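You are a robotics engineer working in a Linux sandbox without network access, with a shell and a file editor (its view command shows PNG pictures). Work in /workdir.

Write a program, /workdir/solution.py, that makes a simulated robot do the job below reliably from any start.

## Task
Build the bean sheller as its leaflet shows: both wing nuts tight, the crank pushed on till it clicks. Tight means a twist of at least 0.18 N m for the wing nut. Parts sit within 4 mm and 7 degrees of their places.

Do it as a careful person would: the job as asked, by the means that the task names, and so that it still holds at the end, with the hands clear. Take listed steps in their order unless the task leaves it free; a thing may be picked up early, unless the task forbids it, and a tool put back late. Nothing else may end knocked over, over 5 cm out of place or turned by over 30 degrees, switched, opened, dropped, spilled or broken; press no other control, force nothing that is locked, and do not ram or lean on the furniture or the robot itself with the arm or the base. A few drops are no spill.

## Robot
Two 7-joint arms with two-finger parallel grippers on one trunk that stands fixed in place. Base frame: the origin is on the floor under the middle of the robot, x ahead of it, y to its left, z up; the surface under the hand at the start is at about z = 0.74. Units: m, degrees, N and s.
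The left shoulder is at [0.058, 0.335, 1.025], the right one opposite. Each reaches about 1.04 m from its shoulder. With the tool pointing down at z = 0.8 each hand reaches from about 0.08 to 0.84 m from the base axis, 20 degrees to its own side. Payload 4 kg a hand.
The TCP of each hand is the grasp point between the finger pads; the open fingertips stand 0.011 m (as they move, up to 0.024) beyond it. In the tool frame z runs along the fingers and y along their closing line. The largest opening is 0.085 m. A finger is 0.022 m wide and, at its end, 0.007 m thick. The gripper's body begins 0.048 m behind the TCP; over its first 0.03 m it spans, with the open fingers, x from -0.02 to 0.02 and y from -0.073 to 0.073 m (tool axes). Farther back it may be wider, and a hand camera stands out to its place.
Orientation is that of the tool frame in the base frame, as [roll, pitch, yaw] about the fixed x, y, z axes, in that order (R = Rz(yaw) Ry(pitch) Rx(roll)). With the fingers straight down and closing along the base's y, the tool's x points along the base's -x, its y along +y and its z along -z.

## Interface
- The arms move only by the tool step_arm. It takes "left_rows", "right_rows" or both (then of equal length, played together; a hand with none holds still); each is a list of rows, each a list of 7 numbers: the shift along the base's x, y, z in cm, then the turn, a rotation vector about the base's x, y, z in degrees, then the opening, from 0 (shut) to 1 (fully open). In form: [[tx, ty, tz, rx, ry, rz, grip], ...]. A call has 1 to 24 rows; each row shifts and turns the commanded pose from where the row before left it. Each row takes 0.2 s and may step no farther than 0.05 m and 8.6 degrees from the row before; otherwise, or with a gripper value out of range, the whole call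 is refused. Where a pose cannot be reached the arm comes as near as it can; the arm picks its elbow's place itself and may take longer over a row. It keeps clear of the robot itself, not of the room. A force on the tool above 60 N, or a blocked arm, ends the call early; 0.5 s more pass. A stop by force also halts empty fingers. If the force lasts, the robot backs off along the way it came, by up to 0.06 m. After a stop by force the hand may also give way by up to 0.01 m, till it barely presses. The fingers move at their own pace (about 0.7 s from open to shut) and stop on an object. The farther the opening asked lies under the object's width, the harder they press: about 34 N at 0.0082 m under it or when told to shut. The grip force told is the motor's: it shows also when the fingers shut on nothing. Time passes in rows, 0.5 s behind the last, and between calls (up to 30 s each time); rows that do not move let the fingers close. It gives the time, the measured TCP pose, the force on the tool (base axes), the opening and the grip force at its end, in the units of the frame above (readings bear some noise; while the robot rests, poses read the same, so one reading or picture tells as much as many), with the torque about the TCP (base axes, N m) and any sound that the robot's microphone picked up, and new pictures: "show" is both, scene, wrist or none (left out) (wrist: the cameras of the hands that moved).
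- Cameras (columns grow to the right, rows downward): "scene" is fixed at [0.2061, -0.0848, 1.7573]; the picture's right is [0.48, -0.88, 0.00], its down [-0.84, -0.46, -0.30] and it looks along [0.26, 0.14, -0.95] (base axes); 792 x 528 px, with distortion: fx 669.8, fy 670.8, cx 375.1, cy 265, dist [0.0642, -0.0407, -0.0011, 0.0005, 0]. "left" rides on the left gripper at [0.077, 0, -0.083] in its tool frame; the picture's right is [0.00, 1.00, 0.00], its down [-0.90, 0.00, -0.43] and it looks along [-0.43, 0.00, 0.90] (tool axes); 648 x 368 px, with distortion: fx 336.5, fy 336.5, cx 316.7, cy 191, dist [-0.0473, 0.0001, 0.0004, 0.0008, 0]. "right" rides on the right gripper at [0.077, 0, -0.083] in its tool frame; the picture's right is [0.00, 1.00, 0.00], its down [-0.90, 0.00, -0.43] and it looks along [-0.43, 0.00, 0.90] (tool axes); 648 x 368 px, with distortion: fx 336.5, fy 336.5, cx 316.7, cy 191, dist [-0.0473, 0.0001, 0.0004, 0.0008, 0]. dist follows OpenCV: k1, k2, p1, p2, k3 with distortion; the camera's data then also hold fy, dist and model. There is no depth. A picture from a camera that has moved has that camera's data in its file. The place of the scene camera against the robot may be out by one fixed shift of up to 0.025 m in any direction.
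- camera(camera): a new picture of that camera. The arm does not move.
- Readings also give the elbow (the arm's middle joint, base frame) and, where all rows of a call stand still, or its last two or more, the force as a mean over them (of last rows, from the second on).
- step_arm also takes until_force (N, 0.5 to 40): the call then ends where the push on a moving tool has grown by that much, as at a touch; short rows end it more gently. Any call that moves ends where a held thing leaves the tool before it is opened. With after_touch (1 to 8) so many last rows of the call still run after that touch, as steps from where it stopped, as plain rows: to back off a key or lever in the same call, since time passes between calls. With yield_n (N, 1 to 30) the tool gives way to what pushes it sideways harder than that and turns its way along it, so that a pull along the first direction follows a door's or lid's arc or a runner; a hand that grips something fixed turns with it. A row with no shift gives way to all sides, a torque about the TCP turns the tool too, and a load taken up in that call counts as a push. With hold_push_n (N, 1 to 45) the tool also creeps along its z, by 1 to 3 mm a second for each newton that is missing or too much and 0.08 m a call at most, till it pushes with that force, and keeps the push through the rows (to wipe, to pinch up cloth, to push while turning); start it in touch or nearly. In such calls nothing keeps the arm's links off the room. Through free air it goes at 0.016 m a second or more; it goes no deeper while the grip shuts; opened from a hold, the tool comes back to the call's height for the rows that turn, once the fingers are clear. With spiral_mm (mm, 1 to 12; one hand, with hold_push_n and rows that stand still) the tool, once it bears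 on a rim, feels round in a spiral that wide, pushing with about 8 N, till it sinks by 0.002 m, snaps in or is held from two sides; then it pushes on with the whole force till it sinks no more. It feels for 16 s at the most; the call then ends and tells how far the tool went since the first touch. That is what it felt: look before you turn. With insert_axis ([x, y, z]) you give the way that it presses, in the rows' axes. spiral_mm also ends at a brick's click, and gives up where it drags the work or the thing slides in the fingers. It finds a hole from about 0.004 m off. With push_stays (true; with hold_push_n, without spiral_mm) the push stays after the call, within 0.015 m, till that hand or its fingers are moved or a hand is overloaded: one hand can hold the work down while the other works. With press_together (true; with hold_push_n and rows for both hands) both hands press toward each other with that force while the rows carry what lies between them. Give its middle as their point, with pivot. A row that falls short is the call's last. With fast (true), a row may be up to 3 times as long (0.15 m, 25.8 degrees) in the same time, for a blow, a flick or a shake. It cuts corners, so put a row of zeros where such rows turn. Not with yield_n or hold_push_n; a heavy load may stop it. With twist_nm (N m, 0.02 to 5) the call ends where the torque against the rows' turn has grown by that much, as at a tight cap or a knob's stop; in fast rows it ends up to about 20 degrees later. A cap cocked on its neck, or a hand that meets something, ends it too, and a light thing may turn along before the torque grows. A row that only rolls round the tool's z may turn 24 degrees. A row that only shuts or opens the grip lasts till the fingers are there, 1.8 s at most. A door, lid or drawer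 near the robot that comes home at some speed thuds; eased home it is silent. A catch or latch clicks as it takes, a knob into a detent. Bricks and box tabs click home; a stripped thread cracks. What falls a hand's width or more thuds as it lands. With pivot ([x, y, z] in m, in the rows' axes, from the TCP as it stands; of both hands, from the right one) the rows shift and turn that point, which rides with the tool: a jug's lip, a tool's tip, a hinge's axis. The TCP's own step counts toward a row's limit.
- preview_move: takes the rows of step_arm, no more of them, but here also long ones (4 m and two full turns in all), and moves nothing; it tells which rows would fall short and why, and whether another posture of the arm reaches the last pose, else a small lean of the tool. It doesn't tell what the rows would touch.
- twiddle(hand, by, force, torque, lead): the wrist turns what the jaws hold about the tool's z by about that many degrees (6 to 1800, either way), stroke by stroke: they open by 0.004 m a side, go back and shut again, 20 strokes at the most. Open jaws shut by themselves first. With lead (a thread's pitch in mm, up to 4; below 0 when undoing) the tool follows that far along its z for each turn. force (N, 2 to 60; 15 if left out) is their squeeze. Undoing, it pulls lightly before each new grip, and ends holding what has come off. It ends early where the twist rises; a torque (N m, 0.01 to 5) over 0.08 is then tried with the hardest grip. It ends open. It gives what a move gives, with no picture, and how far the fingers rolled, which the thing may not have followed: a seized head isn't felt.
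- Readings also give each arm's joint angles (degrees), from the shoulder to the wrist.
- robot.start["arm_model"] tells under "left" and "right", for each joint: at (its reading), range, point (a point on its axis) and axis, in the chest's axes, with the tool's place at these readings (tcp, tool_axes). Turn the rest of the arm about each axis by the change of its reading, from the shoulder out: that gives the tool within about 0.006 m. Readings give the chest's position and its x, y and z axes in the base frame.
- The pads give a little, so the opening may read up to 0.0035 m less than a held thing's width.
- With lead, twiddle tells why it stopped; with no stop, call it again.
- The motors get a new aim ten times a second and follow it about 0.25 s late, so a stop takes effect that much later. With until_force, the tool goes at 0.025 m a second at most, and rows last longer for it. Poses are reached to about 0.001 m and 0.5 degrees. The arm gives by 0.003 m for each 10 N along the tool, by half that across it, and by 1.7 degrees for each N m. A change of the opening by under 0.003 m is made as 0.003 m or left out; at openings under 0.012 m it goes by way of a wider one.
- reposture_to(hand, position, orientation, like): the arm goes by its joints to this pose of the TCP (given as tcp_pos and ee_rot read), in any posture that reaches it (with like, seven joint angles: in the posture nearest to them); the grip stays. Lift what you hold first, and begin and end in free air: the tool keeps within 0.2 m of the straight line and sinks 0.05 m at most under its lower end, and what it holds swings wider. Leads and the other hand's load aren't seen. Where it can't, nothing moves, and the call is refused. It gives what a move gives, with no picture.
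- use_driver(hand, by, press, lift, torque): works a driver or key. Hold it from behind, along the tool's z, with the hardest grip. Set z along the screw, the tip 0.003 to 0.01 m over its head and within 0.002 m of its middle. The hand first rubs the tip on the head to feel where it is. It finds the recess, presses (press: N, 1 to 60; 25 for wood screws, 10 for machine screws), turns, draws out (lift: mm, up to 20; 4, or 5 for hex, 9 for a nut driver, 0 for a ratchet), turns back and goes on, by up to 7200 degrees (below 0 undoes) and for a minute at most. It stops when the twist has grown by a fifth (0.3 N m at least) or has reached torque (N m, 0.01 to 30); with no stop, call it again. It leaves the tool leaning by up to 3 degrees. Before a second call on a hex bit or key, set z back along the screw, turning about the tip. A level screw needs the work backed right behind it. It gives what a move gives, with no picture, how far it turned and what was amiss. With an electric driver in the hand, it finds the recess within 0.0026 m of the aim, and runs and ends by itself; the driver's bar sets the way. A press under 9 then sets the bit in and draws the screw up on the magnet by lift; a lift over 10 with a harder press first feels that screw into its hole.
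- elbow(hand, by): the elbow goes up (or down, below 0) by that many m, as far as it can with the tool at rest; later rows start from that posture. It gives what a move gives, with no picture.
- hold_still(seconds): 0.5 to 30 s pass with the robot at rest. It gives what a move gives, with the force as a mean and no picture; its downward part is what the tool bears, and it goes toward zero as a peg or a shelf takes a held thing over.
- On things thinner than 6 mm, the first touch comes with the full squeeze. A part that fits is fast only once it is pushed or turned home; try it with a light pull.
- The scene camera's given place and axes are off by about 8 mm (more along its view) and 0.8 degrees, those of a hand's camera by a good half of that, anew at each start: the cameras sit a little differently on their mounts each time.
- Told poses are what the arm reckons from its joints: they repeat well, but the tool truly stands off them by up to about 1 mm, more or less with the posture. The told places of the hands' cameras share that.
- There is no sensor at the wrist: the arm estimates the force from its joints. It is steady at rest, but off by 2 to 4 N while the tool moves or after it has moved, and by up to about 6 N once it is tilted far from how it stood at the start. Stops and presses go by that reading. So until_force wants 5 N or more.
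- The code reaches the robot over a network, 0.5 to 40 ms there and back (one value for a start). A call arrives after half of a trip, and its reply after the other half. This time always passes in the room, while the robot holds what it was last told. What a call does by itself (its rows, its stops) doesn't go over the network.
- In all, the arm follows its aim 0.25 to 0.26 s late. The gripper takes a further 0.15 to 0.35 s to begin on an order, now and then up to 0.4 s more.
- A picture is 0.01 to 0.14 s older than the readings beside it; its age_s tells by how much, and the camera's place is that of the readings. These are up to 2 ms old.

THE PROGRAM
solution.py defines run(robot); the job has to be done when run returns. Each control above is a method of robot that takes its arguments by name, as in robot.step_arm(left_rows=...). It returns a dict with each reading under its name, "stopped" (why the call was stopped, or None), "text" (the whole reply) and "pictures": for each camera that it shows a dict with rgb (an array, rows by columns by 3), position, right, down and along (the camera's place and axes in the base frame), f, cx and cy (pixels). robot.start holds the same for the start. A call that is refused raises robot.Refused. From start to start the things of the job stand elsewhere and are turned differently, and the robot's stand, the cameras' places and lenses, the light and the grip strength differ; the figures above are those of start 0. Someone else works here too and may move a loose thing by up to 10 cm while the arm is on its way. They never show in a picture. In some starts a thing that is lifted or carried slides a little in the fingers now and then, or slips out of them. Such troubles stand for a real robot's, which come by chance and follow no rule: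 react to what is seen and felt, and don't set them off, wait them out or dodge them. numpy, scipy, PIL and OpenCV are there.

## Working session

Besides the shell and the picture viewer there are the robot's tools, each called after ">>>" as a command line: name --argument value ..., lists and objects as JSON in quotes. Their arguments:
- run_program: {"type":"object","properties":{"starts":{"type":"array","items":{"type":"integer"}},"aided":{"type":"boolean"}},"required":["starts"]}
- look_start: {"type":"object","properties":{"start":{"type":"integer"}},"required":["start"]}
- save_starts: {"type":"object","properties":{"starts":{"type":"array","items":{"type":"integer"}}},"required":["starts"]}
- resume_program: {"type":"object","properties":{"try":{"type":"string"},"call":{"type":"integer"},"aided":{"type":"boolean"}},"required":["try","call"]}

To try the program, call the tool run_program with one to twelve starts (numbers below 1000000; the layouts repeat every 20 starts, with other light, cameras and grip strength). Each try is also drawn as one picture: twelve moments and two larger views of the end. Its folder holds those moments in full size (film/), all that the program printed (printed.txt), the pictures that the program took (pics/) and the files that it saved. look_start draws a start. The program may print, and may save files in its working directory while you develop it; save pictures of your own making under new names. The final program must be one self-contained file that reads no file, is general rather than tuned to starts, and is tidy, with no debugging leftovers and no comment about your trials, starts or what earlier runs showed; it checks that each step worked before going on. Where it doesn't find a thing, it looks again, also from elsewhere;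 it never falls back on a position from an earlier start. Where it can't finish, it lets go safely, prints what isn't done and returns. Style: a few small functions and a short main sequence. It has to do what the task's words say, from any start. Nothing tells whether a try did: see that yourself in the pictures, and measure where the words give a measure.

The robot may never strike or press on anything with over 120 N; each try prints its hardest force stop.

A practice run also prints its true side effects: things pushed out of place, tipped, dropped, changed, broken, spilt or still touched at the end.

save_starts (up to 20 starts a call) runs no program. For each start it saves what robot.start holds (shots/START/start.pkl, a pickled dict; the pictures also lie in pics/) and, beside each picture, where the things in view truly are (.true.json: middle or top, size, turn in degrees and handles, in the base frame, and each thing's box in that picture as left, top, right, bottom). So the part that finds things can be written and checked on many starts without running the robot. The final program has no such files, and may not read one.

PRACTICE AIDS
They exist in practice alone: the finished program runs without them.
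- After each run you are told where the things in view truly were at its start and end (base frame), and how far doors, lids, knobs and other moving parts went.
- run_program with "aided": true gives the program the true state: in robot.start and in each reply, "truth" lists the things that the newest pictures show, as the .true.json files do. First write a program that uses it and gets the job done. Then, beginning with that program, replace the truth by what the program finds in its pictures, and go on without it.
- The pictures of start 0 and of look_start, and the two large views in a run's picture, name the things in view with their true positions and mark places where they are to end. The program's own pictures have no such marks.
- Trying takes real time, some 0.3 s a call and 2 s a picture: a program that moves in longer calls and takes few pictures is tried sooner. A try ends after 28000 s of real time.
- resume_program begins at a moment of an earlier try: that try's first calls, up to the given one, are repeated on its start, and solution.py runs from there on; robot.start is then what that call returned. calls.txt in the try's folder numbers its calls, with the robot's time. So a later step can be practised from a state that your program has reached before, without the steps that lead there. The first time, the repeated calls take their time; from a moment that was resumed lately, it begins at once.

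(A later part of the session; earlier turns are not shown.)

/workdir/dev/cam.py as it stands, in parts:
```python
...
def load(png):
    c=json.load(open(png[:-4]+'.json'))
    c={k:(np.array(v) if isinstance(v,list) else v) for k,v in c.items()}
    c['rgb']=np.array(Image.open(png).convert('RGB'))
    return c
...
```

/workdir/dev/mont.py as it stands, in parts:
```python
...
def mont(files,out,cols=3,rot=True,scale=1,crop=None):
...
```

```bash
cd /workdir; ls runs/007_start6 runs/007_start6/pics; cat dev/mont.py dev/dims.py; cat runs/007_start6/printed.txt | head -40; cat runs/007_start6/calls.txt | cut -c1-150 | head -70
```

```text
runs/007_start6:
calls.txt
data.pkl
film
film.png
pics
printed.txt
solution.py

runs/007_start6/pics:
000_left.json
000_left.png
000_right.json
000_right.png
000_scene.json
000_scene.png
006_left.json
006_left.png
010_left.json
010_left.png
014_left.json
014_left.png
018_left.json
018_left.png
022_left.json
022_left.png
025_left.json
025_left.png
029_left.json
029_left.png
032_left.json
032_left.png
036_left.json
036_left.png
042_right.json
042_right.png
046_right.json
046_right.png
050_right.json
050_right.png
053_right.json
053_right.png
057_right.json
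057_right.png
060_right.json
060_right.png
064_right.json
064_right.png
068_right.json
068_right.png
import sys,glob
from PIL import Image,ImageDraw
def mont(files,out,cols=3,rot=True,scale=1,crop=None):
    ims=[]
    for f in files:
        im=Image.open(f).convert('RGB')
        if rot and 'scene' not in f: im=im.rotate(180)
        if crop: im=im.crop(crop)
        im=im.resize((int(im.width*scale),int(im.height*scale)),Image.LANCZOS)
        ImageDraw.Draw(im).text((3,im.height-12),f.split('/')[-1][:-4],fill=(255,255,0))
        ims.append(im)
    w=max(i.width for i in ims);h=max(i.height for i in ims)
    W=Image.new('RGB',(w*cols,h*((len(ims)+cols-1)//cols)))
    for i,im in enumerate(ims): W.paste(im,((i%cols)*w,(i//cols)*h))
    W.save(out)
from tools import *
src('10','30',g=globals())
TILT=np.degrees(np.arctan2(0.4313,0.9022))
def fitdims(make,par,poses,viewsets,free=None,mounts=(),reaches=(5,4,4,3,3,2,2,2,1.5,1.5),priors=None,others=(),verbose=True):
    """joint fit of dims, poses (list) and optionally mounts"""
    par=dict(par);names=list(free if free is not None else par);poses=list(poses);p0=dict(par);anch=list(poses)
    n=len(names);N=n+6*len(poses)+6*len(mounts)
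    for reach in reaches:
        S=make(**par);D=[make(**{**par,k:par[k]+0.01}) for k in names]
        H=np.zeros((N,N));g=np.zeros(N);sh=[]
        for i,k in enumerate(names): H[i,i]+=1/9;g[i]+=(p0[k]-par[k])/9
        # point sensitivities
        def allrows(s,ref):
            out=[]
            for e,e0 in zip([e for p in s.pieces for e in p.edges()]+list(s.marks),[e for p in ref.pieces for e in p.edges()]+list(ref.marks)):
                c=max(1,round(np.linalg.norm(e0[1]-e0[0])/ref.spacing));t=(np.arange(c)[:,None]+.5)/c
                out.append(e[0]+(e[1]-e[0])*t)
            return np.concatenate(out)
        A=allrows(S,S);dA=np.array([(allrows(d,S)-A)/0.01 for d in D]).reshape(n,len(A),3)
        from scipy.spatial import cKDTree
        tree=cKDTree(A)
        for j,(T,views) in enumerate(zip(poses,viewsets)):
            pr=spread(30,60) if priors is None else priors[j]
            s=slice(n+6*j,n+6*j+6);H[s,s]+=np.diag(pr);g[s]+=pr*offset(T,anch[j])
            for v in views:
                pts,gr,off,w=edge_terms(v,*v.edge_points(S,T,others),reach)
                if not len(pts): continue
                idx=tree.query(apply(inv(T),pts))[1]
                J=np.zeros((len(pts),N))
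                J[:,:n]=np.einsum('knj,nj->nk',dA[:,idx]@T[:3,:3].T,gr)
                J[:,s]=twist_rows(pts,gr,T[:3,3])
                for m,M in enumerate(mounts):
                    if v.mount is M: J[:,n+6*len(poses)+6*m:][:,:6]=-twist_rows(pts,gr,v.camera[:3,3])@np.kron(np.eye(2),v.told[:3,:3])
                H+=J.T*w@J;g+=J.T@(w*off);sh+=list(w)
        for m,M in enumerate(mounts):
            s=slice(n+6*len(poses)+6*m,n+6*len(poses)+6*m+6);pr=spread(5,.6);H[s,s]+=np.diag(pr);g[s]+=pr*offset(M,pose())
        x=np.linalg.solve(H,g)
        for i,k in enumerate(names): par[k]+=x[i]
        poses=[twisted(T,x[n+6*j:n+6*j+6]) for j,T in enumerate(poses)]
        for m,M in enumerate(mounts): M[:]=twisted(M,x[n+6*len(poses)+6*m:][:6])
    if verbose:
        print('share %.2f'%np.mean(sh),{k:round(float(par[k]),2) for k in names})
        for T in poses: print('  pose',T[:3,3],Rotation.from_matrix(T[:3,:3]).as_euler('xyz',degrees=True))
        for M in mounts: print('  mount',M[:3,3],np.degrees(rotvec(M[:3,:3])))
    return par,poses
CAM=pose((77,0,-83),turn(Y,-TILT)@np.array([Y,-X,Z]).T)
def fingers(w=85):
    tip=11+np.sqrt(57.15**2-(37.6-(85-w)/2)**2)-43
    return Shape([box(-13,13,s*(w/2-1),s*(w/2+22),tip-80,tip+2) for s in(-1,1)])
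def mkview(run,name,mount,w=85):
    v=View(loadpic(f'/workdir/runs/{run}/pics/{name}.png'),mount)
    v.tool=v.told@inv(CAM);v.blockers=[(fingers(w),v.tool)]
    return v
origin [603.08  47.89 764.  ]
t 92.3805902004242 3.53945959 True
1 15.4 s reposture_to
2 16.4 s step_arm
3 19.0 s reposture_to
4 19.9 s step_arm
5 19.9 s camera
6 22.1 s reposture_to
7 23.0 s step_arm
8 23.0 s camera
9 38.8 s reposture_to
10 39.7 s step_arm
11 39.7 s camera
12 52.4 s reposture_to
13 53.3 s step_arm
14 53.3 s camera
15 57.0 s reposture_to
16 57.9 s step_arm
17 57.9 s camera
18 59.6 s reposture_to
19 60.5 s step_arm
20 60.5 s camera
21 62.6 s reposture_to
22 63.5 s step_arm
23 63.5 s camera
24 66.5 s reposture_to
25 67.5 s step_arm
26 67.5 s camera
27 81.2 s reposture_to
28 82.1 s step_arm
29 82.1 s camera
30 85.1 s reposture_to
31 86.0 s step_arm
32 102.0 s reposture_to
33 102.9 s step_arm
34 102.9 s camera
35 118.6 s reposture_to
36 119.5 s step_arm
37 119.5 s camera
38 132.5 s reposture_to
39 133.4 s step_arm
40 133.4 s camera
41 136.8 s reposture_to
42 137.8 s step_arm
43 137.8 s camera
44 139.5 s reposture_to
45 140.4 s step_arm
46 140.4 s camera
47 142.5 s reposture_to
48 143.4 s step_arm
49 143.4 s camera
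50 146.9 s reposture_to
51 147.8 s step_arm
52 147.8 s camera
53 161.4 s reposture_to
54 162.3 s step_arm
55 162.3 s camera
56 165.3 s reposture_to
57 166.2 s step_arm
```

View /workdir/start0/pics/000_scene.png

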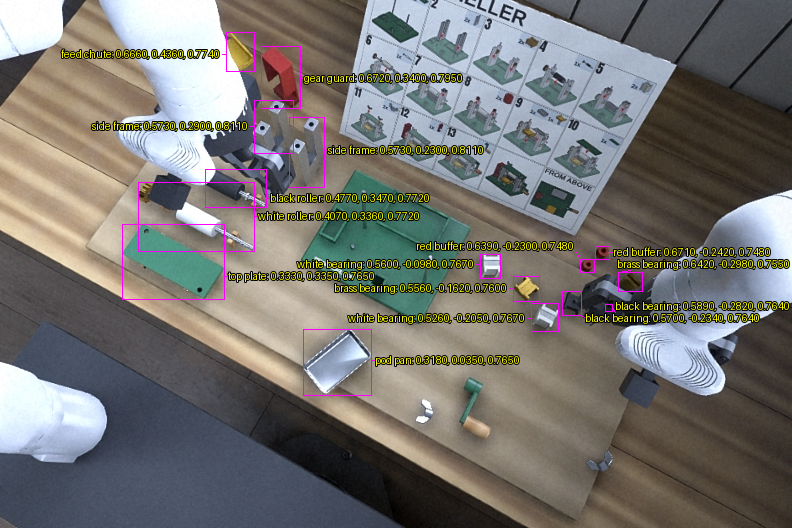

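```bash
cd /workdir/dev; python -c "
from mont import *
mont(sorted(glob.glob('/workdir/runs/007_start6/pics/0[0-9][0-9]_left.png'))[1:],'/workdir/pics/a.png',3)
mont(sorted(glob.glob('/workdir/runs/007_start6/pics/0[0-9][0-9]_right.png'))[1:],'/workdir/pics/b.png',3)"
```

```text
(no output)
```

View /workdir/pics/a.png

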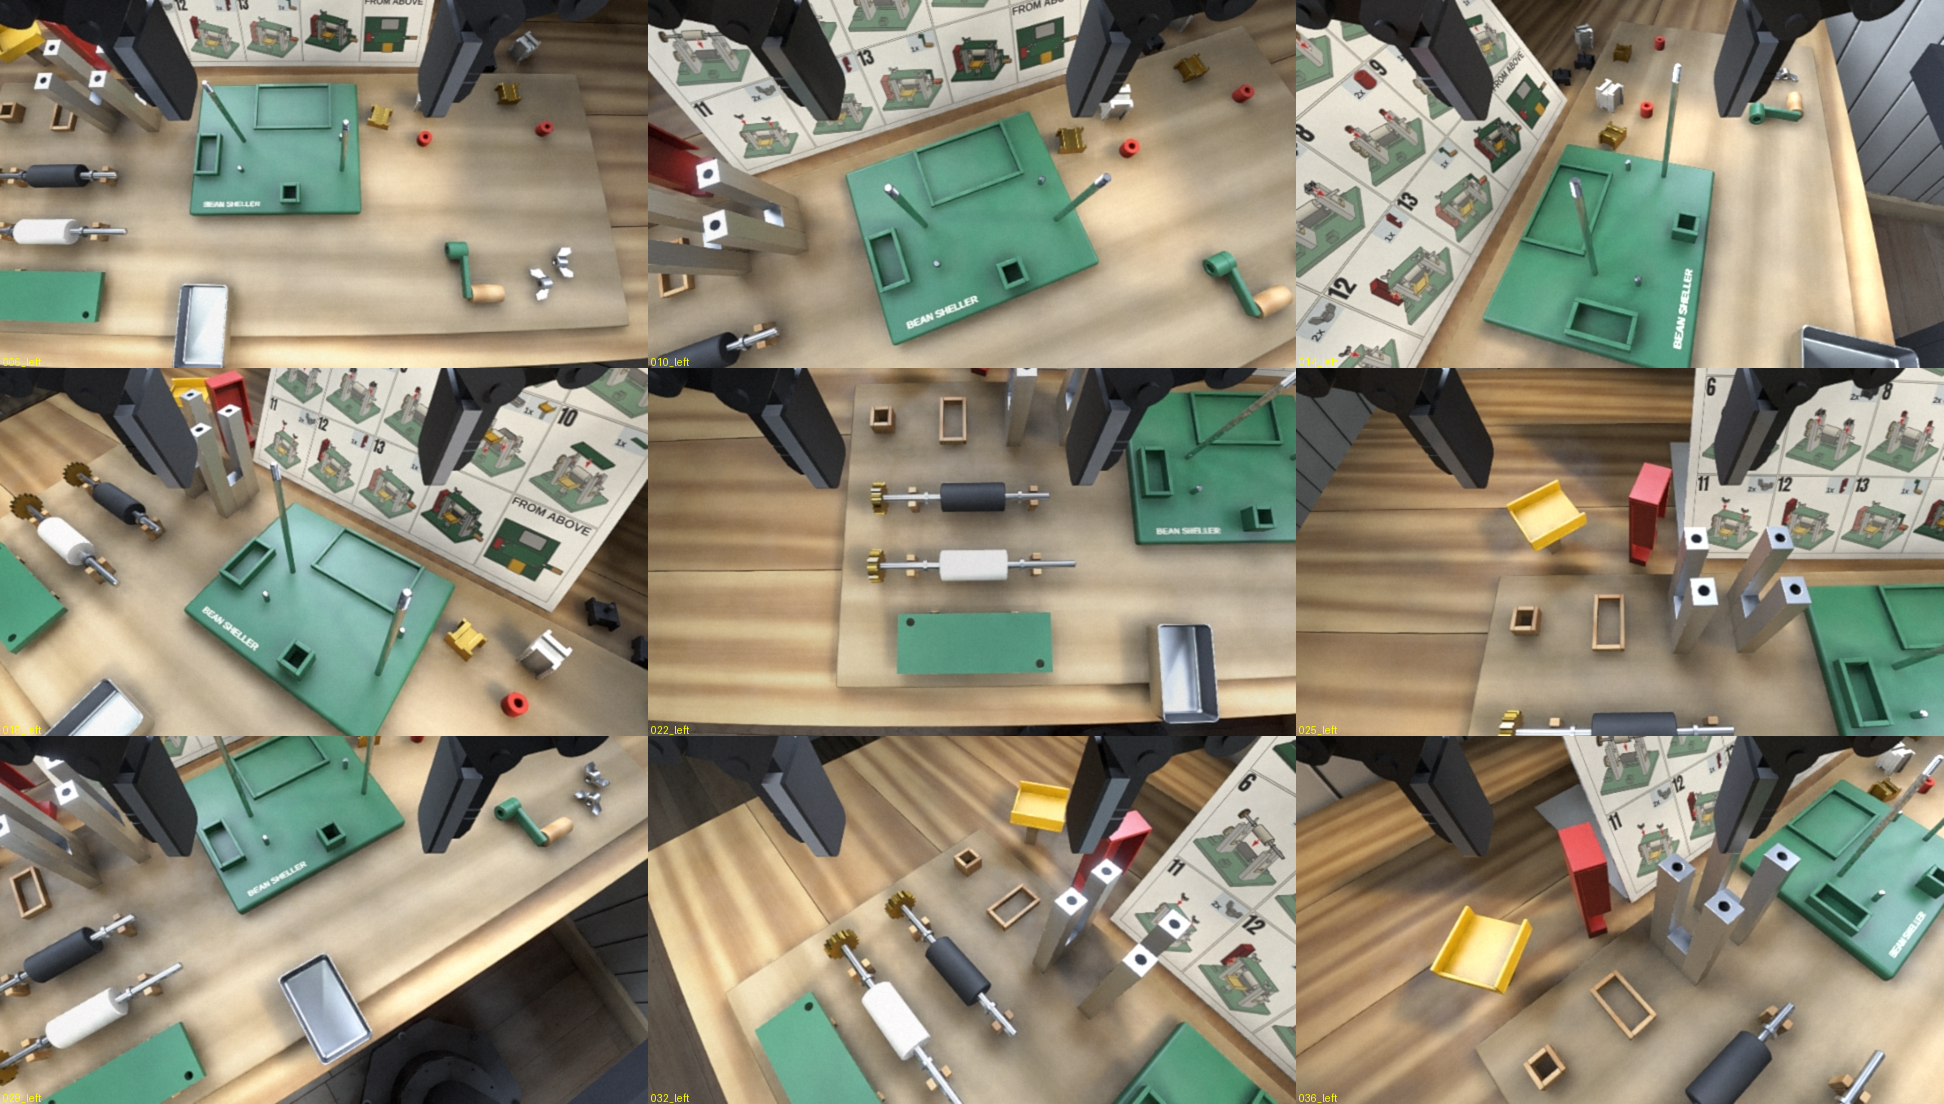

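View /workdir/pics/b.png

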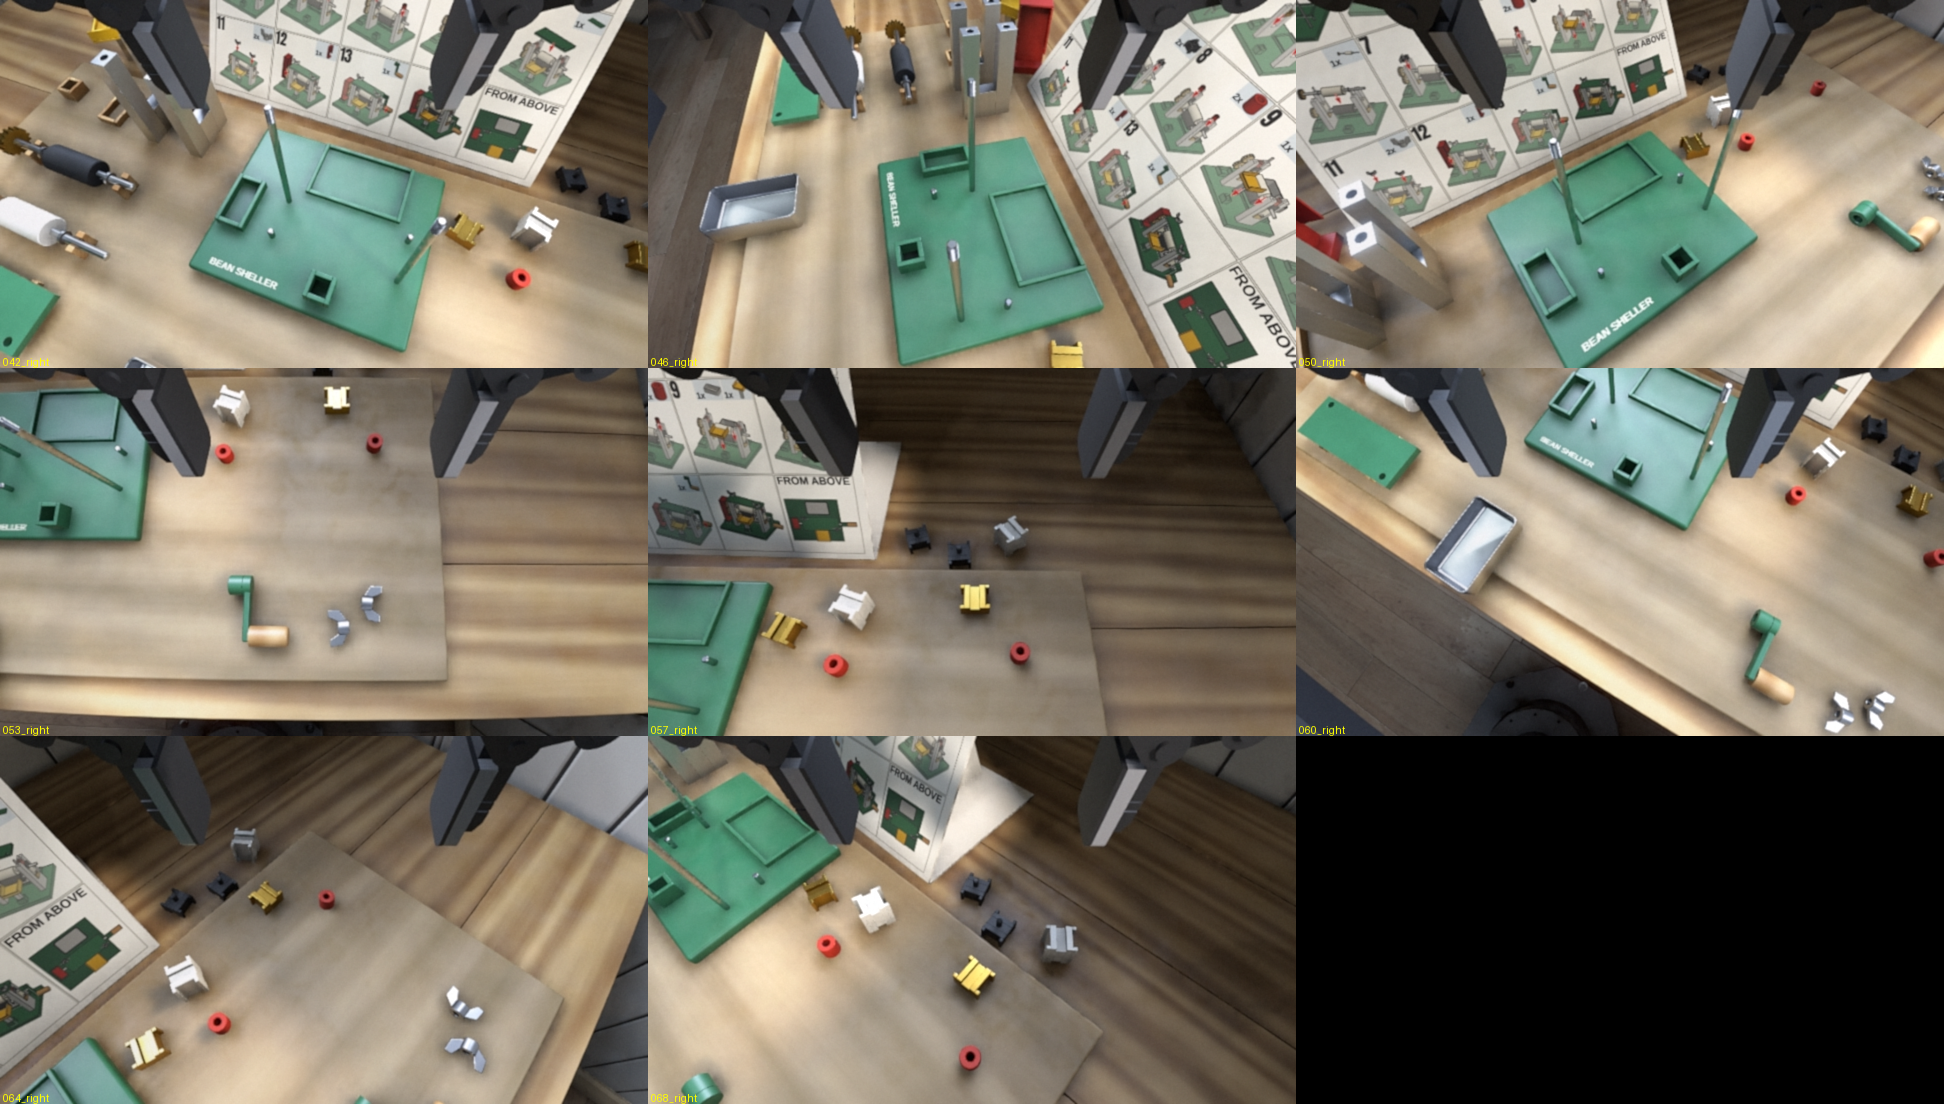

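>>> run_program --starts '[20,21,22,23,24,25,27,28,29,30]' --aided true

```text
start 20: the program ran to its end; ended at 166 s after 57 calls; force stops 0; side effects: none; picture: runs/008_start20/film.png
truly, at the start (base frame, m): side frame middle [0.573, 0.23, 0.811], turned -90.0 degrees; brass bearing middle [0.556, -0.162, 0.76], turned -20.0 degrees; white bearing middle [0.56, -0.098, 0.767], turned 118.0 degrees; black bearing middle [0.589, -0.282, 0.764], turned 165.0 degrees; red buffer middle [0.639, -0.23, 0.748], turned 11.0 degrees; side frame middle [0.573, 0.29, 0.811], turned -90.0 degrees; brass bearing middle [0.642, -0.298, 0.755], turned -112.0 degrees; white bearing middle [0.526, -0.205, 0.767], turned -90.0 degrees; black bearing middle [0.57, -0.234, 0.764], turned 97.0 degrees; red buffer middle [0.671, -0.242, 0.748], turned 93.0 degrees; black roller middle [0.477, 0.347, 0.772], turned 0.0 degrees; white roller middle [0.407, 0.336, 0.772], turned 0.0 degrees; feed chute middle [0.666, 0.436, 0.774], turned -21.0 degrees; gear guard middle [0.672, 0.34, 0.795], turned 163.0 degrees; top plate middle [0.333, 0.335, 0.765], turned -90.0 degrees; pod pan middle [0.318, 0.035, 0.765], turned -22.0 degrees
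truly, at the end (base frame, m): side frame middle [0.573, 0.23, 0.811], turned -90.0 degrees; brass bearing middle [0.556, -0.162, 0.76], turned -20.0 degrees; white bearing middle [0.56, -0.098, 0.767], turned 118.0 degrees; black bearing middle [0.589, -0.282, 0.764], turned 165.0 degrees; red buffer middle [0.639, -0.23, 0.748], turned 11.0 degrees; side frame middle [0.573, 0.29, 0.811], turned -90.0 degrees; brass bearing middle [0.642, -0.298, 0.755], turned -112.0 degrees; white bearing middle [0.526, -0.205, 0.767], turned -90.0 degrees; black bearing middle [0.57, -0.234, 0.764], turned 97.0 degrees; red buffer middle [0.671, -0.242, 0.748], turned 93.0 degrees; black roller middle [0.477, 0.347, 0.772], turned 0.0 degrees; white roller middle [0.407, 0.336, 0.772], turned 0.0 degrees; feed chute middle [0.666, 0.436, 0.774], turned -21.0 degrees; gear guard middle [0.672, 0.34, 0.795], turned 163.0 degrees; top plate middle [0.333, 0.335, 0.765], turned -90.0 degrees; pod pan middle [0.318, 0.035, 0.765], turned -22.0 degrees
origin [503.9   38.43 764.  ]
t 124.0305290222168 3.61429249 True

start 21: the program ran to its end; ended at 190 s after 57 calls; force stops 0; side effects: none; picture: runs/008_start21/film.png
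truly, at the start (base frame, m): side frame middle [0.573, 0.08, 0.811], turned -90.0 degrees; brass bearing middle [0.551, -0.305, 0.76], turned -34.0 degrees; white bearing middle [0.683, -0.354, 0.755], turned 124.0 degrees; black bearing middle [0.661, -0.452, 0.752], turned 5.0 degrees; red buffer middle [0.672, -0.405, 0.748], turned -98.0 degrees; side frame middle [0.573, 0.14, 0.811], turned -90.0 degrees; brass bearing middle [0.621, -0.365, 0.76], turned -155.0 degrees; white bearing middle [0.552, -0.234, 0.767], turned 4.0 degrees; black bearing middle [0.538, -0.405, 0.764], turned -91.0 degrees; red buffer middle [0.57, -0.462, 0.76], turned 24.0 degrees; black roller middle [0.477, 0.197, 0.772], turned 0.0 degrees; white roller middle [0.407, 0.186, 0.772], turned 0.0 degrees; feed chute middle [0.546, 0.237, 0.786], turned -164.0 degrees; gear guard middle [0.731, 0.303, 0.753], turned 6.0 degrees; top plate middle [0.333, 0.185, 0.765], turned -90.0 degrees; pod pan middle [0.295, -0.171, 0.765], turned 84.0 degrees
truly, at the end (base frame, m): side frame middle [0.573, 0.08, 0.811], turned -90.0 degrees; brass bearing middle [0.551, -0.305, 0.76], turned -34.0 degrees; white bearing middle [0.683, -0.354, 0.755], turned 124.0 degrees; black bearing middle [0.661, -0.452, 0.752], turned 5.0 degrees; red buffer middle [0.672, -0.405, 0.748], turned -98.0 degrees; side frame middle [0.573, 0.14, 0.811], turned -90.0 degrees; brass bearing middle [0.621, -0.365, 0.76], turned -155.0 degrees; white bearing middle [0.552, -0.234, 0.767], turned 4.0 degrees; black bearing middle [0.538, -0.405, 0.764], turned -91.0 degrees; red buffer middle [0.57, -0.462, 0.76], turned 24.0 degrees; black roller middle [0.477, 0.197, 0.772], turned 0.0 degrees; white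 roller middle [0.407, 0.186, 0.772], turned 0.0 degrees; feed chute middle [0.546, 0.237, 0.786], turned -164.0 degrees; gear guard middle [0.731, 0.303, 0.753], turned 6.0 degrees; top plate middle [0.333, 0.185, 0.765], turned -90.0 degrees; pod pan middle [0.295, -0.171, 0.765], turned 84.0 degrees
origin [ 500.43 -110.49  764.  ]
t 124.74450516700745 3.989541606 True

start 22: the program ran to its end; ended at 168 s after 57 calls; force stops 0; side effects: none; picture: runs/008_start22/film.png
truly, at the start (base frame, m): side frame middle [0.623, 0.28, 0.811], turned -90.0 degrees; brass bearing middle [0.581, -0.114, 0.76], turned -174.0 degrees; white bearing middle [0.652, -0.159, 0.767], turned 59.0 degrees; black bearing middle [0.716, -0.155, 0.752], turned 50.0 degrees; red buffer middle [0.733, -0.274, 0.748], turned -46.0 degrees; side frame middle [0.623, 0.34, 0.811], turned -90.0 degrees; brass bearing middle [0.625, -0.044, 0.76], turned 43.0 degrees; white bearing middle [0.672, -0.236, 0.767], turned 121.0 degrees; black bearing middle [0.591, -0.207, 0.764], turned -108.0 degrees; red buffer middle [0.632, -0.256, 0.76], turned -174.0 degrees; black roller middle [0.528, 0.397, 0.772], turned 0.0 degrees; white roller middle [0.458, 0.386, 0.772], turned 0.0 degrees; feed chute middle [0.627, 0.485, 0.786], turned -90.0 degrees; gear guard middle [0.745, 0.399, 0.762], turned -89.0 degrees; top plate middle [0.383, 0.385, 0.765], turned -90.0 degrees; pod pan middle [0.355, 0.025, 0.765], turned 42.0 degrees
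truly, at the end (base frame, m): side frame middle [0.623, 0.28, 0.811], turned -90.0 degrees; brass bearing middle [0.581, -0.114, 0.76], turned -174.0 degrees; white bearing middle [0.652, -0.159, 0.767], turned 59.0 degrees; black bearing middle [0.716, -0.155, 0.752], turned 50.0 degrees; red buffer middle [0.733, -0.274, 0.748], turned -46.0 degrees; side frame middle [0.623, 0.34, 0.811], turned -90.0 degrees; brass bearing middle [0.625, -0.044, 0.76], turned 43.0 degrees; white bearing middle [0.672, -0.236, 0.767], turned 121.0 degrees; black bearing middle [0.591, -0.207, 0.764], turned -108.0 degrees; red buffer middle [0.632, -0.256, 0.76], turned -174.0 degrees; black roller middle [0.528, 0.397, 0.772], turned 0.0 degrees; white roller middle [0.458, 0.386, 0.772], turned 0.0 degrees; feed chute middle [0.627, 0.485, 0.786], turned -90.0 degrees; gear guard middle [0.745, 0.399, 0.762], turned -89.0 degrees; top plate middle [0.383, 0.385, 0.765], turned -90.0 degrees; pod pan middle [0.355, 0.025, 0.765], turned 42.0 degrees
origin [551.89  78.02 764.  ]
t 117.369375705719 3.6338733 True

start 23: the program ran to its end; ended at 168 s after 57 calls; force stops 0; side effects: none; picture: runs/008_start23/film.png
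truly, at the start (base frame, m): side frame middle [0.623, 0.13, 0.811], turned -90.0 degrees; brass bearing middle [0.616, -0.211, 0.76], turned 86.0 degrees; white bearing middle [0.724, -0.423, 0.755], turned -71.0 degrees; black bearing middle [0.643, -0.4, 0.764], turned -141.0 degrees; red buffer middle [0.577, -0.302, 0.76], turned 131.0 degrees; side frame middle [0.623, 0.19, 0.811], turned -90.0 degrees; brass bearing middle [0.713, -0.37, 0.748], turned -144.0 degrees; white bearing middle [0.702, -0.281, 0.754], turned -54.0 degrees; black bearing middle [0.583, -0.251, 0.764], turned 80.0 degrees; red buffer middle [0.573, -0.411, 0.76], turned -54.0 degrees; black roller middle [0.527, 0.247, 0.772], turned 0.0 degrees; white roller middle [0.457, 0.236, 0.772], turned 0.0 degrees; feed chute middle [0.677, 0.338, 0.786], turned -33.0 degrees; gear guard middle [0.761, 0.252, 0.753], turned -3.0 degrees; top plate middle [0.383, 0.235, 0.765], turned -90.0 degrees; pod pan middle [0.401, 0.066, 0.765], turned 84.0 degrees
truly, at the end (base frame, m): side frame middle [0.623, 0.13, 0.811], turned -90.0 degrees; brass bearing middle [0.616, -0.211, 0.76], turned 86.0 degrees; white bearing middle [0.724, -0.423, 0.755], turned -71.0 degrees; black bearing middle [0.643, -0.4, 0.764], turned -141.0 degrees; red buffer middle [0.577, -0.302, 0.76], turned 131.0 degrees; side frame middle [0.623, 0.19, 0.811], turned -90.0 degrees; brass bearing middle [0.713, -0.37, 0.748], turned -144.0 degrees; white bearing middle [0.702, -0.281, 0.754], turned -54.0 degrees; black bearing middle [0.583, -0.251, 0.764], turned 80.0 degrees; red buffer middle [0.573, -0.411, 0.76], turned -54.0 degrees; black roller middle [0.527, 0.247, 0.772], turned 0.0 degrees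; white roller middle [0.457, 0.236, 0.772], turned 0.0 degrees; feed chute middle [0.677, 0.338, 0.786], turned -33.0 degrees; gear guard middle [0.761, 0.252, 0.753], turned -3.0 degrees; top plate middle [0.383, 0.235, 0.765], turned -90.0 degrees; pod pan middle [0.401, 0.066, 0.765], turned 84.0 degrees
origin [548.76 -62.12 764.  ]
t 116.26882338523865 3.843651545 True

start 24: the program ran to its end; ended at 164 s after 57 calls; force stops 0; side effects: none; picture: runs/008_start24/film.png
truly, at the start (base frame, m): side frame middle [0.573, 0.13, 0.811], turned -90.0 degrees; brass bearing middle [0.643, -0.396, 0.754], turned -119.0 degrees; white bearing middle [0.594, -0.18, 0.767], turned -40.0 degrees; black bearing middle [0.588, -0.365, 0.764], turned -90.0 degrees; red buffer middle [0.596, -0.409, 0.76], turned -104.0 degrees; side frame middle [0.573, 0.19, 0.811], turned -90.0 degrees; brass bearing middle [0.646, -0.318, 0.748], turned 22.0 degrees; white bearing middle [0.543, -0.232, 0.767], turned -56.0 degrees; black bearing middle [0.544, -0.385, 0.764], turned 96.0 degrees; red buffer middle [0.591, -0.259, 0.76], turned -165.0 degrees; black roller middle [0.477, 0.247, 0.772], turned 0.0 degrees; white roller middle [0.407, 0.236, 0.772], turned 0.0 degrees; feed chute middle [0.643, 0.335, 0.774], turned -147.0 degrees; gear guard middle [0.652, 0.225, 0.795], turned -27.0 degrees; top plate middle [0.333, 0.235, 0.765], turned -90.0 degrees; pod pan middle [0.344, -0.099, 0.765], turned 26.0 degrees
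truly, at the end (base frame, m): side frame middle [0.573, 0.13, 0.811], turned -90.0 degrees; brass bearing middle [0.643, -0.396, 0.754], turned -119.0 degrees; white bearing middle [0.594, -0.18, 0.767], turned -40.0 degrees; black bearing middle [0.588, -0.365, 0.764], turned -90.0 degrees; red buffer middle [0.596, -0.409, 0.76], turned -104.0 degrees; side frame middle [0.573, 0.19, 0.811], turned -90.0 degrees; brass bearing middle [0.646, -0.318, 0.748], turned 22.0 degrees; white bearing middle [0.543, -0.232, 0.767], turned -56.0 degrees; black bearing middle [0.544, -0.385, 0.764], turned 96.0 degrees; red buffer middle [0.591, -0.259, 0.76], turned -165.0 degrees; black roller middle [0.477, 0.247, 0.772], turned 0.0 degrees; white roller middle [0.407, 0.236, 0.772], turned 0.0 degrees; feed chute middle [0.643, 0.335, 0.774], turned -147.0 degrees; gear guard middle [0.652, 0.225, 0.795], turned -27.0 degrees; top plate middle [0.333, 0.235, 0.765], turned -90.0 degrees; pod pan middle [0.344, -0.099, 0.765], turned 26.0 degrees
origin [500.48 -57.58 764.  ]
t 113.71411728858948 3.765323431 True

start 25: the program ran to its end; ended at 166 s after 57 calls; force stops 0; side effects: none; picture: runs/008_start25/film.png
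truly, at the start (base frame, m): side frame middle [0.573, 0.18, 0.811], turned -90.0 degrees; brass bearing middle [0.655, -0.341, 0.748], turned 157.0 degrees; white bearing middle [0.648, -0.252, 0.752], turned 42.0 degrees; black bearing middle [0.597, -0.334, 0.764], turned 144.0 degrees; red buffer middle [0.552, -0.159, 0.76], turned 107.0 degrees; side frame middle [0.573, 0.24, 0.811], turned -90.0 degrees; brass bearing middle [0.588, -0.269, 0.76], turned 96.0 degrees; white bearing middle [0.526, -0.255, 0.767], turned -90.0 degrees; black bearing middle [0.526, -0.315, 0.764], turned -90.0 degrees; red buffer middle [0.526, -0.375, 0.76], turned -90.0 degrees; black roller middle [0.478, 0.297, 0.772], turned 0.0 degrees; white roller middle [0.408, 0.286, 0.772], turned 0.0 degrees; feed chute middle [0.668, 0.355, 0.774], turned 133.0 degrees; gear guard middle [0.558, 0.345, 0.807], turned -15.0 degrees; top plate middle [0.333, 0.285, 0.765], turned -90.0 degrees; pod pan middle [0.341, -0.023, 0.765], turned 171.0 degrees
truly, at the end (base frame, m): side frame middle [0.573, 0.18, 0.811], turned -90.0 degrees; brass bearing middle [0.655, -0.341, 0.748], turned 157.0 degrees; white bearing middle [0.648, -0.252, 0.752], turned 42.0 degrees; black bearing middle [0.597, -0.334, 0.764], turned 144.0 degrees; red buffer middle [0.552, -0.159, 0.76], turned 107.0 degrees; side frame middle [0.573, 0.24, 0.811], turned -90.0 degrees; brass bearing middle [0.588, -0.269, 0.76], turned 96.0 degrees; white bearing middle [0.526, -0.255, 0.767], turned -90.0 degrees; black bearing middle [0.526, -0.315, 0.764], turned -90.0 degrees; red buffer middle [0.526, -0.375, 0.76], turned -90.0 degrees; black roller middle [0.478, 0.297, 0.772], turned 0.0 degrees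; white roller middle [0.408, 0.286, 0.772], turned 0.0 degrees; feed chute middle [0.668, 0.355, 0.774], turned 133.0 degrees; gear guard middle [0.558, 0.345, 0.807], turned -15.0 degrees; top plate middle [0.333, 0.285, 0.765], turned -90.0 degrees; pod pan middle [0.341, -0.023, 0.765], turned 171.0 degrees
origin [493.92  -7.26 764.  ]
t 123.1189239025116 3.590473063 True

start 27: the program ran to its end; ended at 153 s after 57 calls; force stops 0; side effects: none; picture: runs/008_start27/film.png
truly, at the start (base frame, m): side frame middle [0.573, 0.13, 0.811], turned -90.0 degrees; brass bearing middle [0.638, -0.298, 0.756], turned -127.0 degrees; white bearing middle [0.561, -0.261, 0.767], turned -114.0 degrees; black bearing middle [0.626, -0.375, 0.764], turned 150.0 degrees; red buffer middle [0.686, -0.347, 0.748], turned 127.0 degrees; side frame middle [0.573, 0.19, 0.811], turned -90.0 degrees; brass bearing middle [0.551, -0.203, 0.76], turned 126.0 degrees; white bearing middle [0.687, -0.42, 0.755], turned -46.0 degrees; black bearing middle [0.526, -0.365, 0.764], turned -90.0 degrees; red buffer middle [0.52, -0.412, 0.76], turned -100.0 degrees; black roller middle [0.477, 0.247, 0.772], turned 0.0 degrees; white roller middle [0.407, 0.236, 0.772], turned 0.0 degrees; feed chute middle [0.576, 0.335, 0.786], turned -90.0 degrees; gear guard middle [0.649, 0.262, 0.795], turned 13.0 degrees; top plate middle [0.333, 0.235, 0.765], turned -90.0 degrees; pod pan middle [0.301, -0.009, 0.765], turned -90.0 degrees
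truly, at the end (base frame, m): side frame middle [0.573, 0.13, 0.811], turned -90.0 degrees; brass bearing middle [0.638, -0.298, 0.756], turned -127.0 degrees; white bearing middle [0.561, -0.261, 0.767], turned -114.0 degrees; black bearing middle [0.626, -0.375, 0.764], turned 150.0 degrees; red buffer middle [0.686, -0.347, 0.748], turned 127.0 degrees; side frame middle [0.573, 0.19, 0.811], turned -90.0 degrees; brass bearing middle [0.551, -0.203, 0.76], turned 126.0 degrees; white bearing middle [0.687, -0.42, 0.755], turned -46.0 degrees; black bearing middle [0.526, -0.365, 0.764], turned -90.0 degrees; red buffer middle [0.52, -0.412, 0.76], turned -100.0 degrees; black roller middle [0.477, 0.247, 0.772], turned 0.0 degrees; white roller middle [0.407, 0.236, 0.772], turned 0.0 degrees; feed chute middle [0.576, 0.335, 0.786], turned -90.0 degrees; gear guard middle [0.649, 0.262, 0.795], turned 13.0 degrees; top plate middle [0.333, 0.235, 0.765], turned -90.0 degrees; pod pan middle [0.301, -0.009, 0.765], turned -90.0 degrees
origin [500.26 -65.22 764.  ]
t 110.29522466659546 3.606014418 True

start 28: the program ran to its end; ended at 155 s after 57 calls; force stops 0; side effects: none; picture: runs/008_start28/film.png
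truly, at the start (base frame, m): side frame middle [0.573, 0.08, 0.811], turned -90.0 degrees; brass bearing middle [0.544, -0.253, 0.76], turned 6.0 degrees; white bearing middle [0.657, -0.338, 0.755], turned -59.0 degrees; black bearing middle [0.588, -0.415, 0.764], turned -90.0 degrees; red buffer middle [0.623, -0.478, 0.76], turned 127.0 degrees; side frame middle [0.573, 0.14, 0.811], turned -90.0 degrees; brass bearing middle [0.555, -0.36, 0.76], turned -115.0 degrees; white bearing middle [0.663, -0.421, 0.754], turned 56.0 degrees; black bearing middle [0.602, -0.274, 0.764], turned -61.0 degrees; red buffer middle [0.526, -0.475, 0.76], turned -90.0 degrees; black roller middle [0.477, 0.197, 0.772], turned 0.0 degrees; white roller middle [0.407, 0.186, 0.772], turned 0.0 degrees; feed chute middle [0.645, 0.24, 0.774], turned -150.0 degrees; gear guard middle [0.561, 0.18, 0.807], turned 81.0 degrees; top plate middle [0.333, 0.185, 0.765], turned -90.0 degrees; pod pan middle [0.346, -0.191, 0.765], turned -17.0 degrees
truly, at the end (base frame, m): side frame middle [0.573, 0.08, 0.811], turned -90.0 degrees; brass bearing middle [0.544, -0.253, 0.76], turned 6.0 degrees; white bearing middle [0.657, -0.338, 0.755], turned -59.0 degrees; black bearing middle [0.588, -0.415, 0.764], turned -90.0 degrees; red buffer middle [0.623, -0.478, 0.76], turned 127.0 degrees; side frame middle [0.573, 0.14, 0.811], turned -90.0 degrees; brass bearing middle [0.555, -0.36, 0.76], turned -115.0 degrees; white bearing middle [0.663, -0.421, 0.754], turned 56.0 degrees; black bearing middle [0.602, -0.274, 0.764], turned -61.0 degrees; red buffer middle [0.526, -0.475, 0.76], turned -90.0 degrees; black roller middle [0.477, 0.197, 0.772], turned 0.0 degrees;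 white roller middle [0.407, 0.186, 0.772], turned 0.0 degrees; feed chute middle [0.645, 0.24, 0.774], turned -150.0 degrees; gear guard middle [0.561, 0.18, 0.807], turned 81.0 degrees; top plate middle [0.333, 0.185, 0.765], turned -90.0 degrees; pod pan middle [0.346, -0.191, 0.765], turned -17.0 degrees
origin [ 506.53 -117.59  764.  ]
t 117.42658543586731 3.784476942 True

start 29: the program ran to its end; ended at 192 s after 57 calls; force stops 0; side effects: none; picture: runs/008_start29/film.png
truly, at the start (base frame, m): side frame middle [0.623, 0.28, 0.811], turned -90.0 degrees; brass bearing middle [0.582, -0.116, 0.76], turned -117.0 degrees; white bearing middle [0.708, -0.152, 0.752], turned -21.0 degrees; black bearing middle [0.636, -0.133, 0.764], turned 86.0 degrees; red buffer middle [0.634, -0.176, 0.76], turned 71.0 degrees; side frame middle [0.623, 0.34, 0.811], turned -90.0 degrees; brass bearing middle [0.575, -0.048, 0.76], turned 20.0 degrees; white bearing middle [0.593, -0.232, 0.767], turned -103.0 degrees; black bearing middle [0.728, -0.177, 0.752], turned 29.0 degrees; red buffer middle [0.69, -0.269, 0.748], turned 48.0 degrees; black roller middle [0.528, 0.397, 0.772], turned 0.0 degrees; white roller middle [0.458, 0.386, 0.772], turned 0.0 degrees; feed chute middle [0.73, 0.436, 0.774], turned 41.0 degrees; gear guard middle [0.753, 0.349, 0.762], turned -97.0 degrees; top plate middle [0.383, 0.385, 0.765], turned -90.0 degrees; pod pan middle [0.378, 0.024, 0.765], turned 79.0 degrees
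truly, at the end (base frame, m): side frame middle [0.623, 0.28, 0.811], turned -90.0 degrees; brass bearing middle [0.582, -0.116, 0.76], turned -117.0 degrees; white bearing middle [0.708, -0.152, 0.752], turned -21.0 degrees; black bearing middle [0.636, -0.133, 0.764], turned 86.0 degrees; red buffer middle [0.634, -0.176, 0.76], turned 71.0 degrees; side frame middle [0.623, 0.34, 0.811], turned -90.0 degrees; brass bearing middle [0.575, -0.048, 0.76], turned 20.0 degrees; white bearing middle [0.593, -0.232, 0.767], turned -103.0 degrees; black bearing middle [0.728, -0.177, 0.752], turned 29.0 degrees; red buffer middle [0.69, -0.269, 0.748], turned 48.0 degrees; black roller middle [0.528, 0.397, 0.772], turned 0.0 degrees; white roller middle [0.458, 0.386, 0.772], turned 0.0 degrees; feed chute middle [0.73, 0.436, 0.774], turned 41.0 degrees; gear guard middle [0.753, 0.349, 0.762], turned -97.0 degrees; top plate middle [0.383, 0.385, 0.765], turned -90.0 degrees; pod pan middle [0.378, 0.024, 0.765], turned 79.0 degrees
origin [558.33  89.61 764.  ]
t 129.147766828537 4.082712165 True

start 30: the program ran to its end; ended at 166 s after 57 calls; force stops 0; side effects: none; picture: runs/008_start30/film.png
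truly, at the start (base frame, m): side frame middle [0.623, 0.23, 0.811], turned -90.0 degrees; brass bearing middle [0.73, -0.204, 0.748], turned 31.0 degrees; white bearing middle [0.665, -0.194, 0.767], turned 107.0 degrees; black bearing middle [0.716, -0.249, 0.752], turned 89.0 degrees; red buffer middle [0.571, -0.32, 0.76], turned -158.0 degrees; side frame middle [0.623, 0.29, 0.811], turned -90.0 degrees; brass bearing middle [0.616, -0.158, 0.76], turned -58.0 degrees; white bearing middle [0.606, -0.076, 0.767], turned 110.0 degrees; black bearing middle [0.635, -0.262, 0.764], turned -115.0 degrees; red buffer middle [0.69, -0.307, 0.748], turned 91.0 degrees; black roller middle [0.527, 0.347, 0.772], turned 0.0 degrees; white roller middle [0.457, 0.336, 0.772], turned 0.0 degrees; feed chute middle [0.617, 0.361, 0.786], turned 42.0 degrees; gear guard middle [0.723, 0.394, 0.795], turned -26.0 degrees; top plate middle [0.383, 0.335, 0.765], turned -90.0 degrees; pod pan middle [0.387, 0.182, 0.765], turned -70.0 degrees
truly, at the end (base frame, m): side frame middle [0.623, 0.23, 0.811], turned -90.0 degrees; brass bearing middle [0.73, -0.204, 0.748], turned 31.0 degrees; white bearing middle [0.665, -0.194, 0.767], turned 107.0 degrees; black bearing middle [0.716, -0.249, 0.752], turned 89.0 degrees; red buffer middle [0.571, -0.32, 0.76], turned -158.0 degrees; side frame middle [0.623, 0.29, 0.811], turned -90.0 degrees; brass bearing middle [0.616, -0.158, 0.76], turned -58.0 degrees; white bearing middle [0.606, -0.076, 0.767], turned 110.0 degrees; black bearing middle [0.635, -0.262, 0.764], turned -115.0 degrees; red buffer middle [0.69, -0.307, 0.748], turned 91.0 degrees; black roller middle [0.527, 0.347, 0.772], turned 0.0 degrees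; white roller middle [0.457, 0.336, 0.772], turned 0.0 degrees; feed chute middle [0.617, 0.361, 0.786], turned 42.0 degrees; gear guard middle [0.723, 0.394, 0.795], turned -26.0 degrees; top plate middle [0.383, 0.335, 0.765], turned -90.0 degrees; pod pan middle [0.387, 0.182, 0.765], turned -70.0 degrees
origin [542.24  42.84 764.  ]
t 121.15849184989929 3.944718959 True
```

```bash
cd /workdir/dev; python - <<'E'
import pickle,glob
d=pickle.load(open('/workdir/runs/008_start23/data.pkl','rb'))
print(d[2].keys()); 
for t in d[2][0][:20]: print(t)
names=set()
for k,v in d[2].items():
    for t in v: names.add(t['name'] if isinstance(t,dict) else str(t))
print(names)
E
ls /workdir/runs/008_start23/pics | head -50 | tr '\n' ' '
```

```text
dict_keys([0, 1, 2, 3, 4, 5, 6, 7, 8, 9, 10, 11, 12, 13, 14, 15, 16, 17, 18, 19, 20, 21, 22, 23, 24, 25, 26, 27, 28, 29, 30, 31, 32, 33, 34, 35, 36, 37, 38, 39, 40, 41, 42, 43, 44, 45, 46, 47, 48, 49, 50, 51, 52, 53, 54, 55, 56, 57])
{'name': 'side frame', 'centre': [0.623, 0.13, 0.811], 'size': [0.016, 0.06, 0.118], 'yaw': -90.0, 'tilt': 0, 'foot_top_z': [0.752, 0.87]}
{'name': 'brass bearing', 'centre': [0.616, -0.211, 0.76], 'size': [0.024, 0.028, 0.016], 'yaw': 86.0, 'tilt': 0, 'foot_top_z': [0.752, 0.768]}
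{'name': 'white bearing', 'centre': [0.724, -0.423, 0.755], 'size': [0.024, 0.028, 0.031], 'yaw': -71.0, 'tilt': 0, 'foot_top_z': [0.74, 0.771]}
{'name': 'black bearing', 'centre': [0.643, -0.4, 0.764], 'size': [0.024, 0.028, 0.024], 'yaw': -141.0, 'tilt': 0, 'foot_top_z': [0.752, 0.776]}
{'name': 'red buffer', 'centre': [0.577, -0.302, 0.76], 'size': [0.017, 0.016, 0.016], 'yaw': 131.0, 'tilt': 0, 'foot_top_z': [0.752, 0.768]}
{'name': 'side frame', 'centre': [0.623, 0.19, 0.811], 'size': [0.016, 0.06, 0.118], 'yaw': -90.0, 'tilt': 0, 'foot_top_z': [0.752, 0.87]}
{'name': 'brass bearing', 'centre': [0.713, -0.37, 0.748], 'size': [0.024, 0.028, 0.016], 'yaw': -144.0, 'tilt': 0, 'foot_top_z': [0.74, 0.756]}
{'name': 'white bearing', 'centre': [0.702, -0.281, 0.754], 'size': [0.024, 0.028, 0.031], 'yaw': -54.0, 'tilt': 90, 'foot_top_z': [0.74, 0.768]}
{'name': 'black bearing', 'centre': [0.583, -0.251, 0.764], 'size': [0.024, 0.028, 0.024], 'yaw': 80.0, 'tilt': 0, 'foot_top_z': [0.752, 0.776]}
{'name': 'red buffer', 'centre': [0.573, -0.411, 0.76], 'size': [0.017, 0.016, 0.016], 'yaw': -54.0, 'tilt': 0, 'foot_top_z': [0.752, 0.768]}
{'name': 'black roller', 'centre': [0.527, 0.247, 0.772], 'size': [0.03, 0.03, 0.18], 'yaw': 0.0, 'tilt': 90, 'foot_top_z': [0.755, 0.789]}
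{'name': 'white roller', 'centre': [0.457, 0.236, 0.772], 'size': [0.03, 0.03, 0.202], 'yaw': 0.0, 'tilt': 90, 'foot_top_z': [0.755, 0.789]}
{'name': 'feed chute', 'centre': [0.677, 0.338, 0.786], 'size': [0.056, 0.059, 0.069], 'yaw': -33.0, 'tilt': 0, 'foot_top_z': [0.752, 0.821]}
{'name': 'gear guard', 'centre': [0.761, 0.252, 0.753], 'size': [0.026, 0.044, 0.111], 'yaw': -3.0, 'tilt': 90, 'foot_top_z': [0.74, 0.766]}
{'name': 'top plate', 'centre': [0.383, 0.235, 0.765], 'size': [0.148, 0.056, 0.008], 'yaw': -90.0, 'tilt': 0, 'foot_top_z': [0.761, 0.769]}
{'name': 'pod pan', 'centre': [0.401, 0.066, 0.765], 'size': [0.09, 0.054, 0.026], 'yaw': 84.0, 'tilt': 0, 'foot_top_z': [0.752, 0.778]}
{'black bearing', 'side frame', 'brass bearing', 'black roller', 'red buffer', 'feed chute', 'top plate', 'white bearing', 'pod pan', 'wing nut', 'white roller', 'gear guard'}
000_left.json 000_left.png 000_right.json 000_right.png 000_scene.json 000_scene.png 006_left.json 006_left.png 010_left.json 010_left.png 014_left.json 014_left.png 018_left.json 018_left.png 022_left.json 022_left.png 025_left.json 025_left.png 029_left.json 029_left.png 033_left.json 033_left.png 037_left.json 037_left.png 043_right.json 043_right.png 047_right.json 047_right.png 051_right.json 051_right.png 054_right.json 054_right.png 058_right.json 058_right.png 061_right.json 061_right.png 065_right.json 065_right.png 069_right.json 069_right.png 
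```

```bash
cd /workdir/dev; python -c "
from mont import *
fs=[]
for r in sorted(glob.glob('/workdir/runs/008_*')):
    fs.append(sorted(glob.glob(r+'/pics/0[0-9][0-9]_right.png'))[5])
    fs.append(sorted(glob.glob(r+'/pics/0[0-9][0-9]_left.png'))[6])
mont(fs[0::2],'/workdir/pics/a.png',4,crop=(100,60,560,368))
mont(fs[1::2],'/workdir/pics/b.png',4,crop=(100,60,560,368))"
```

```text
(no output)
```

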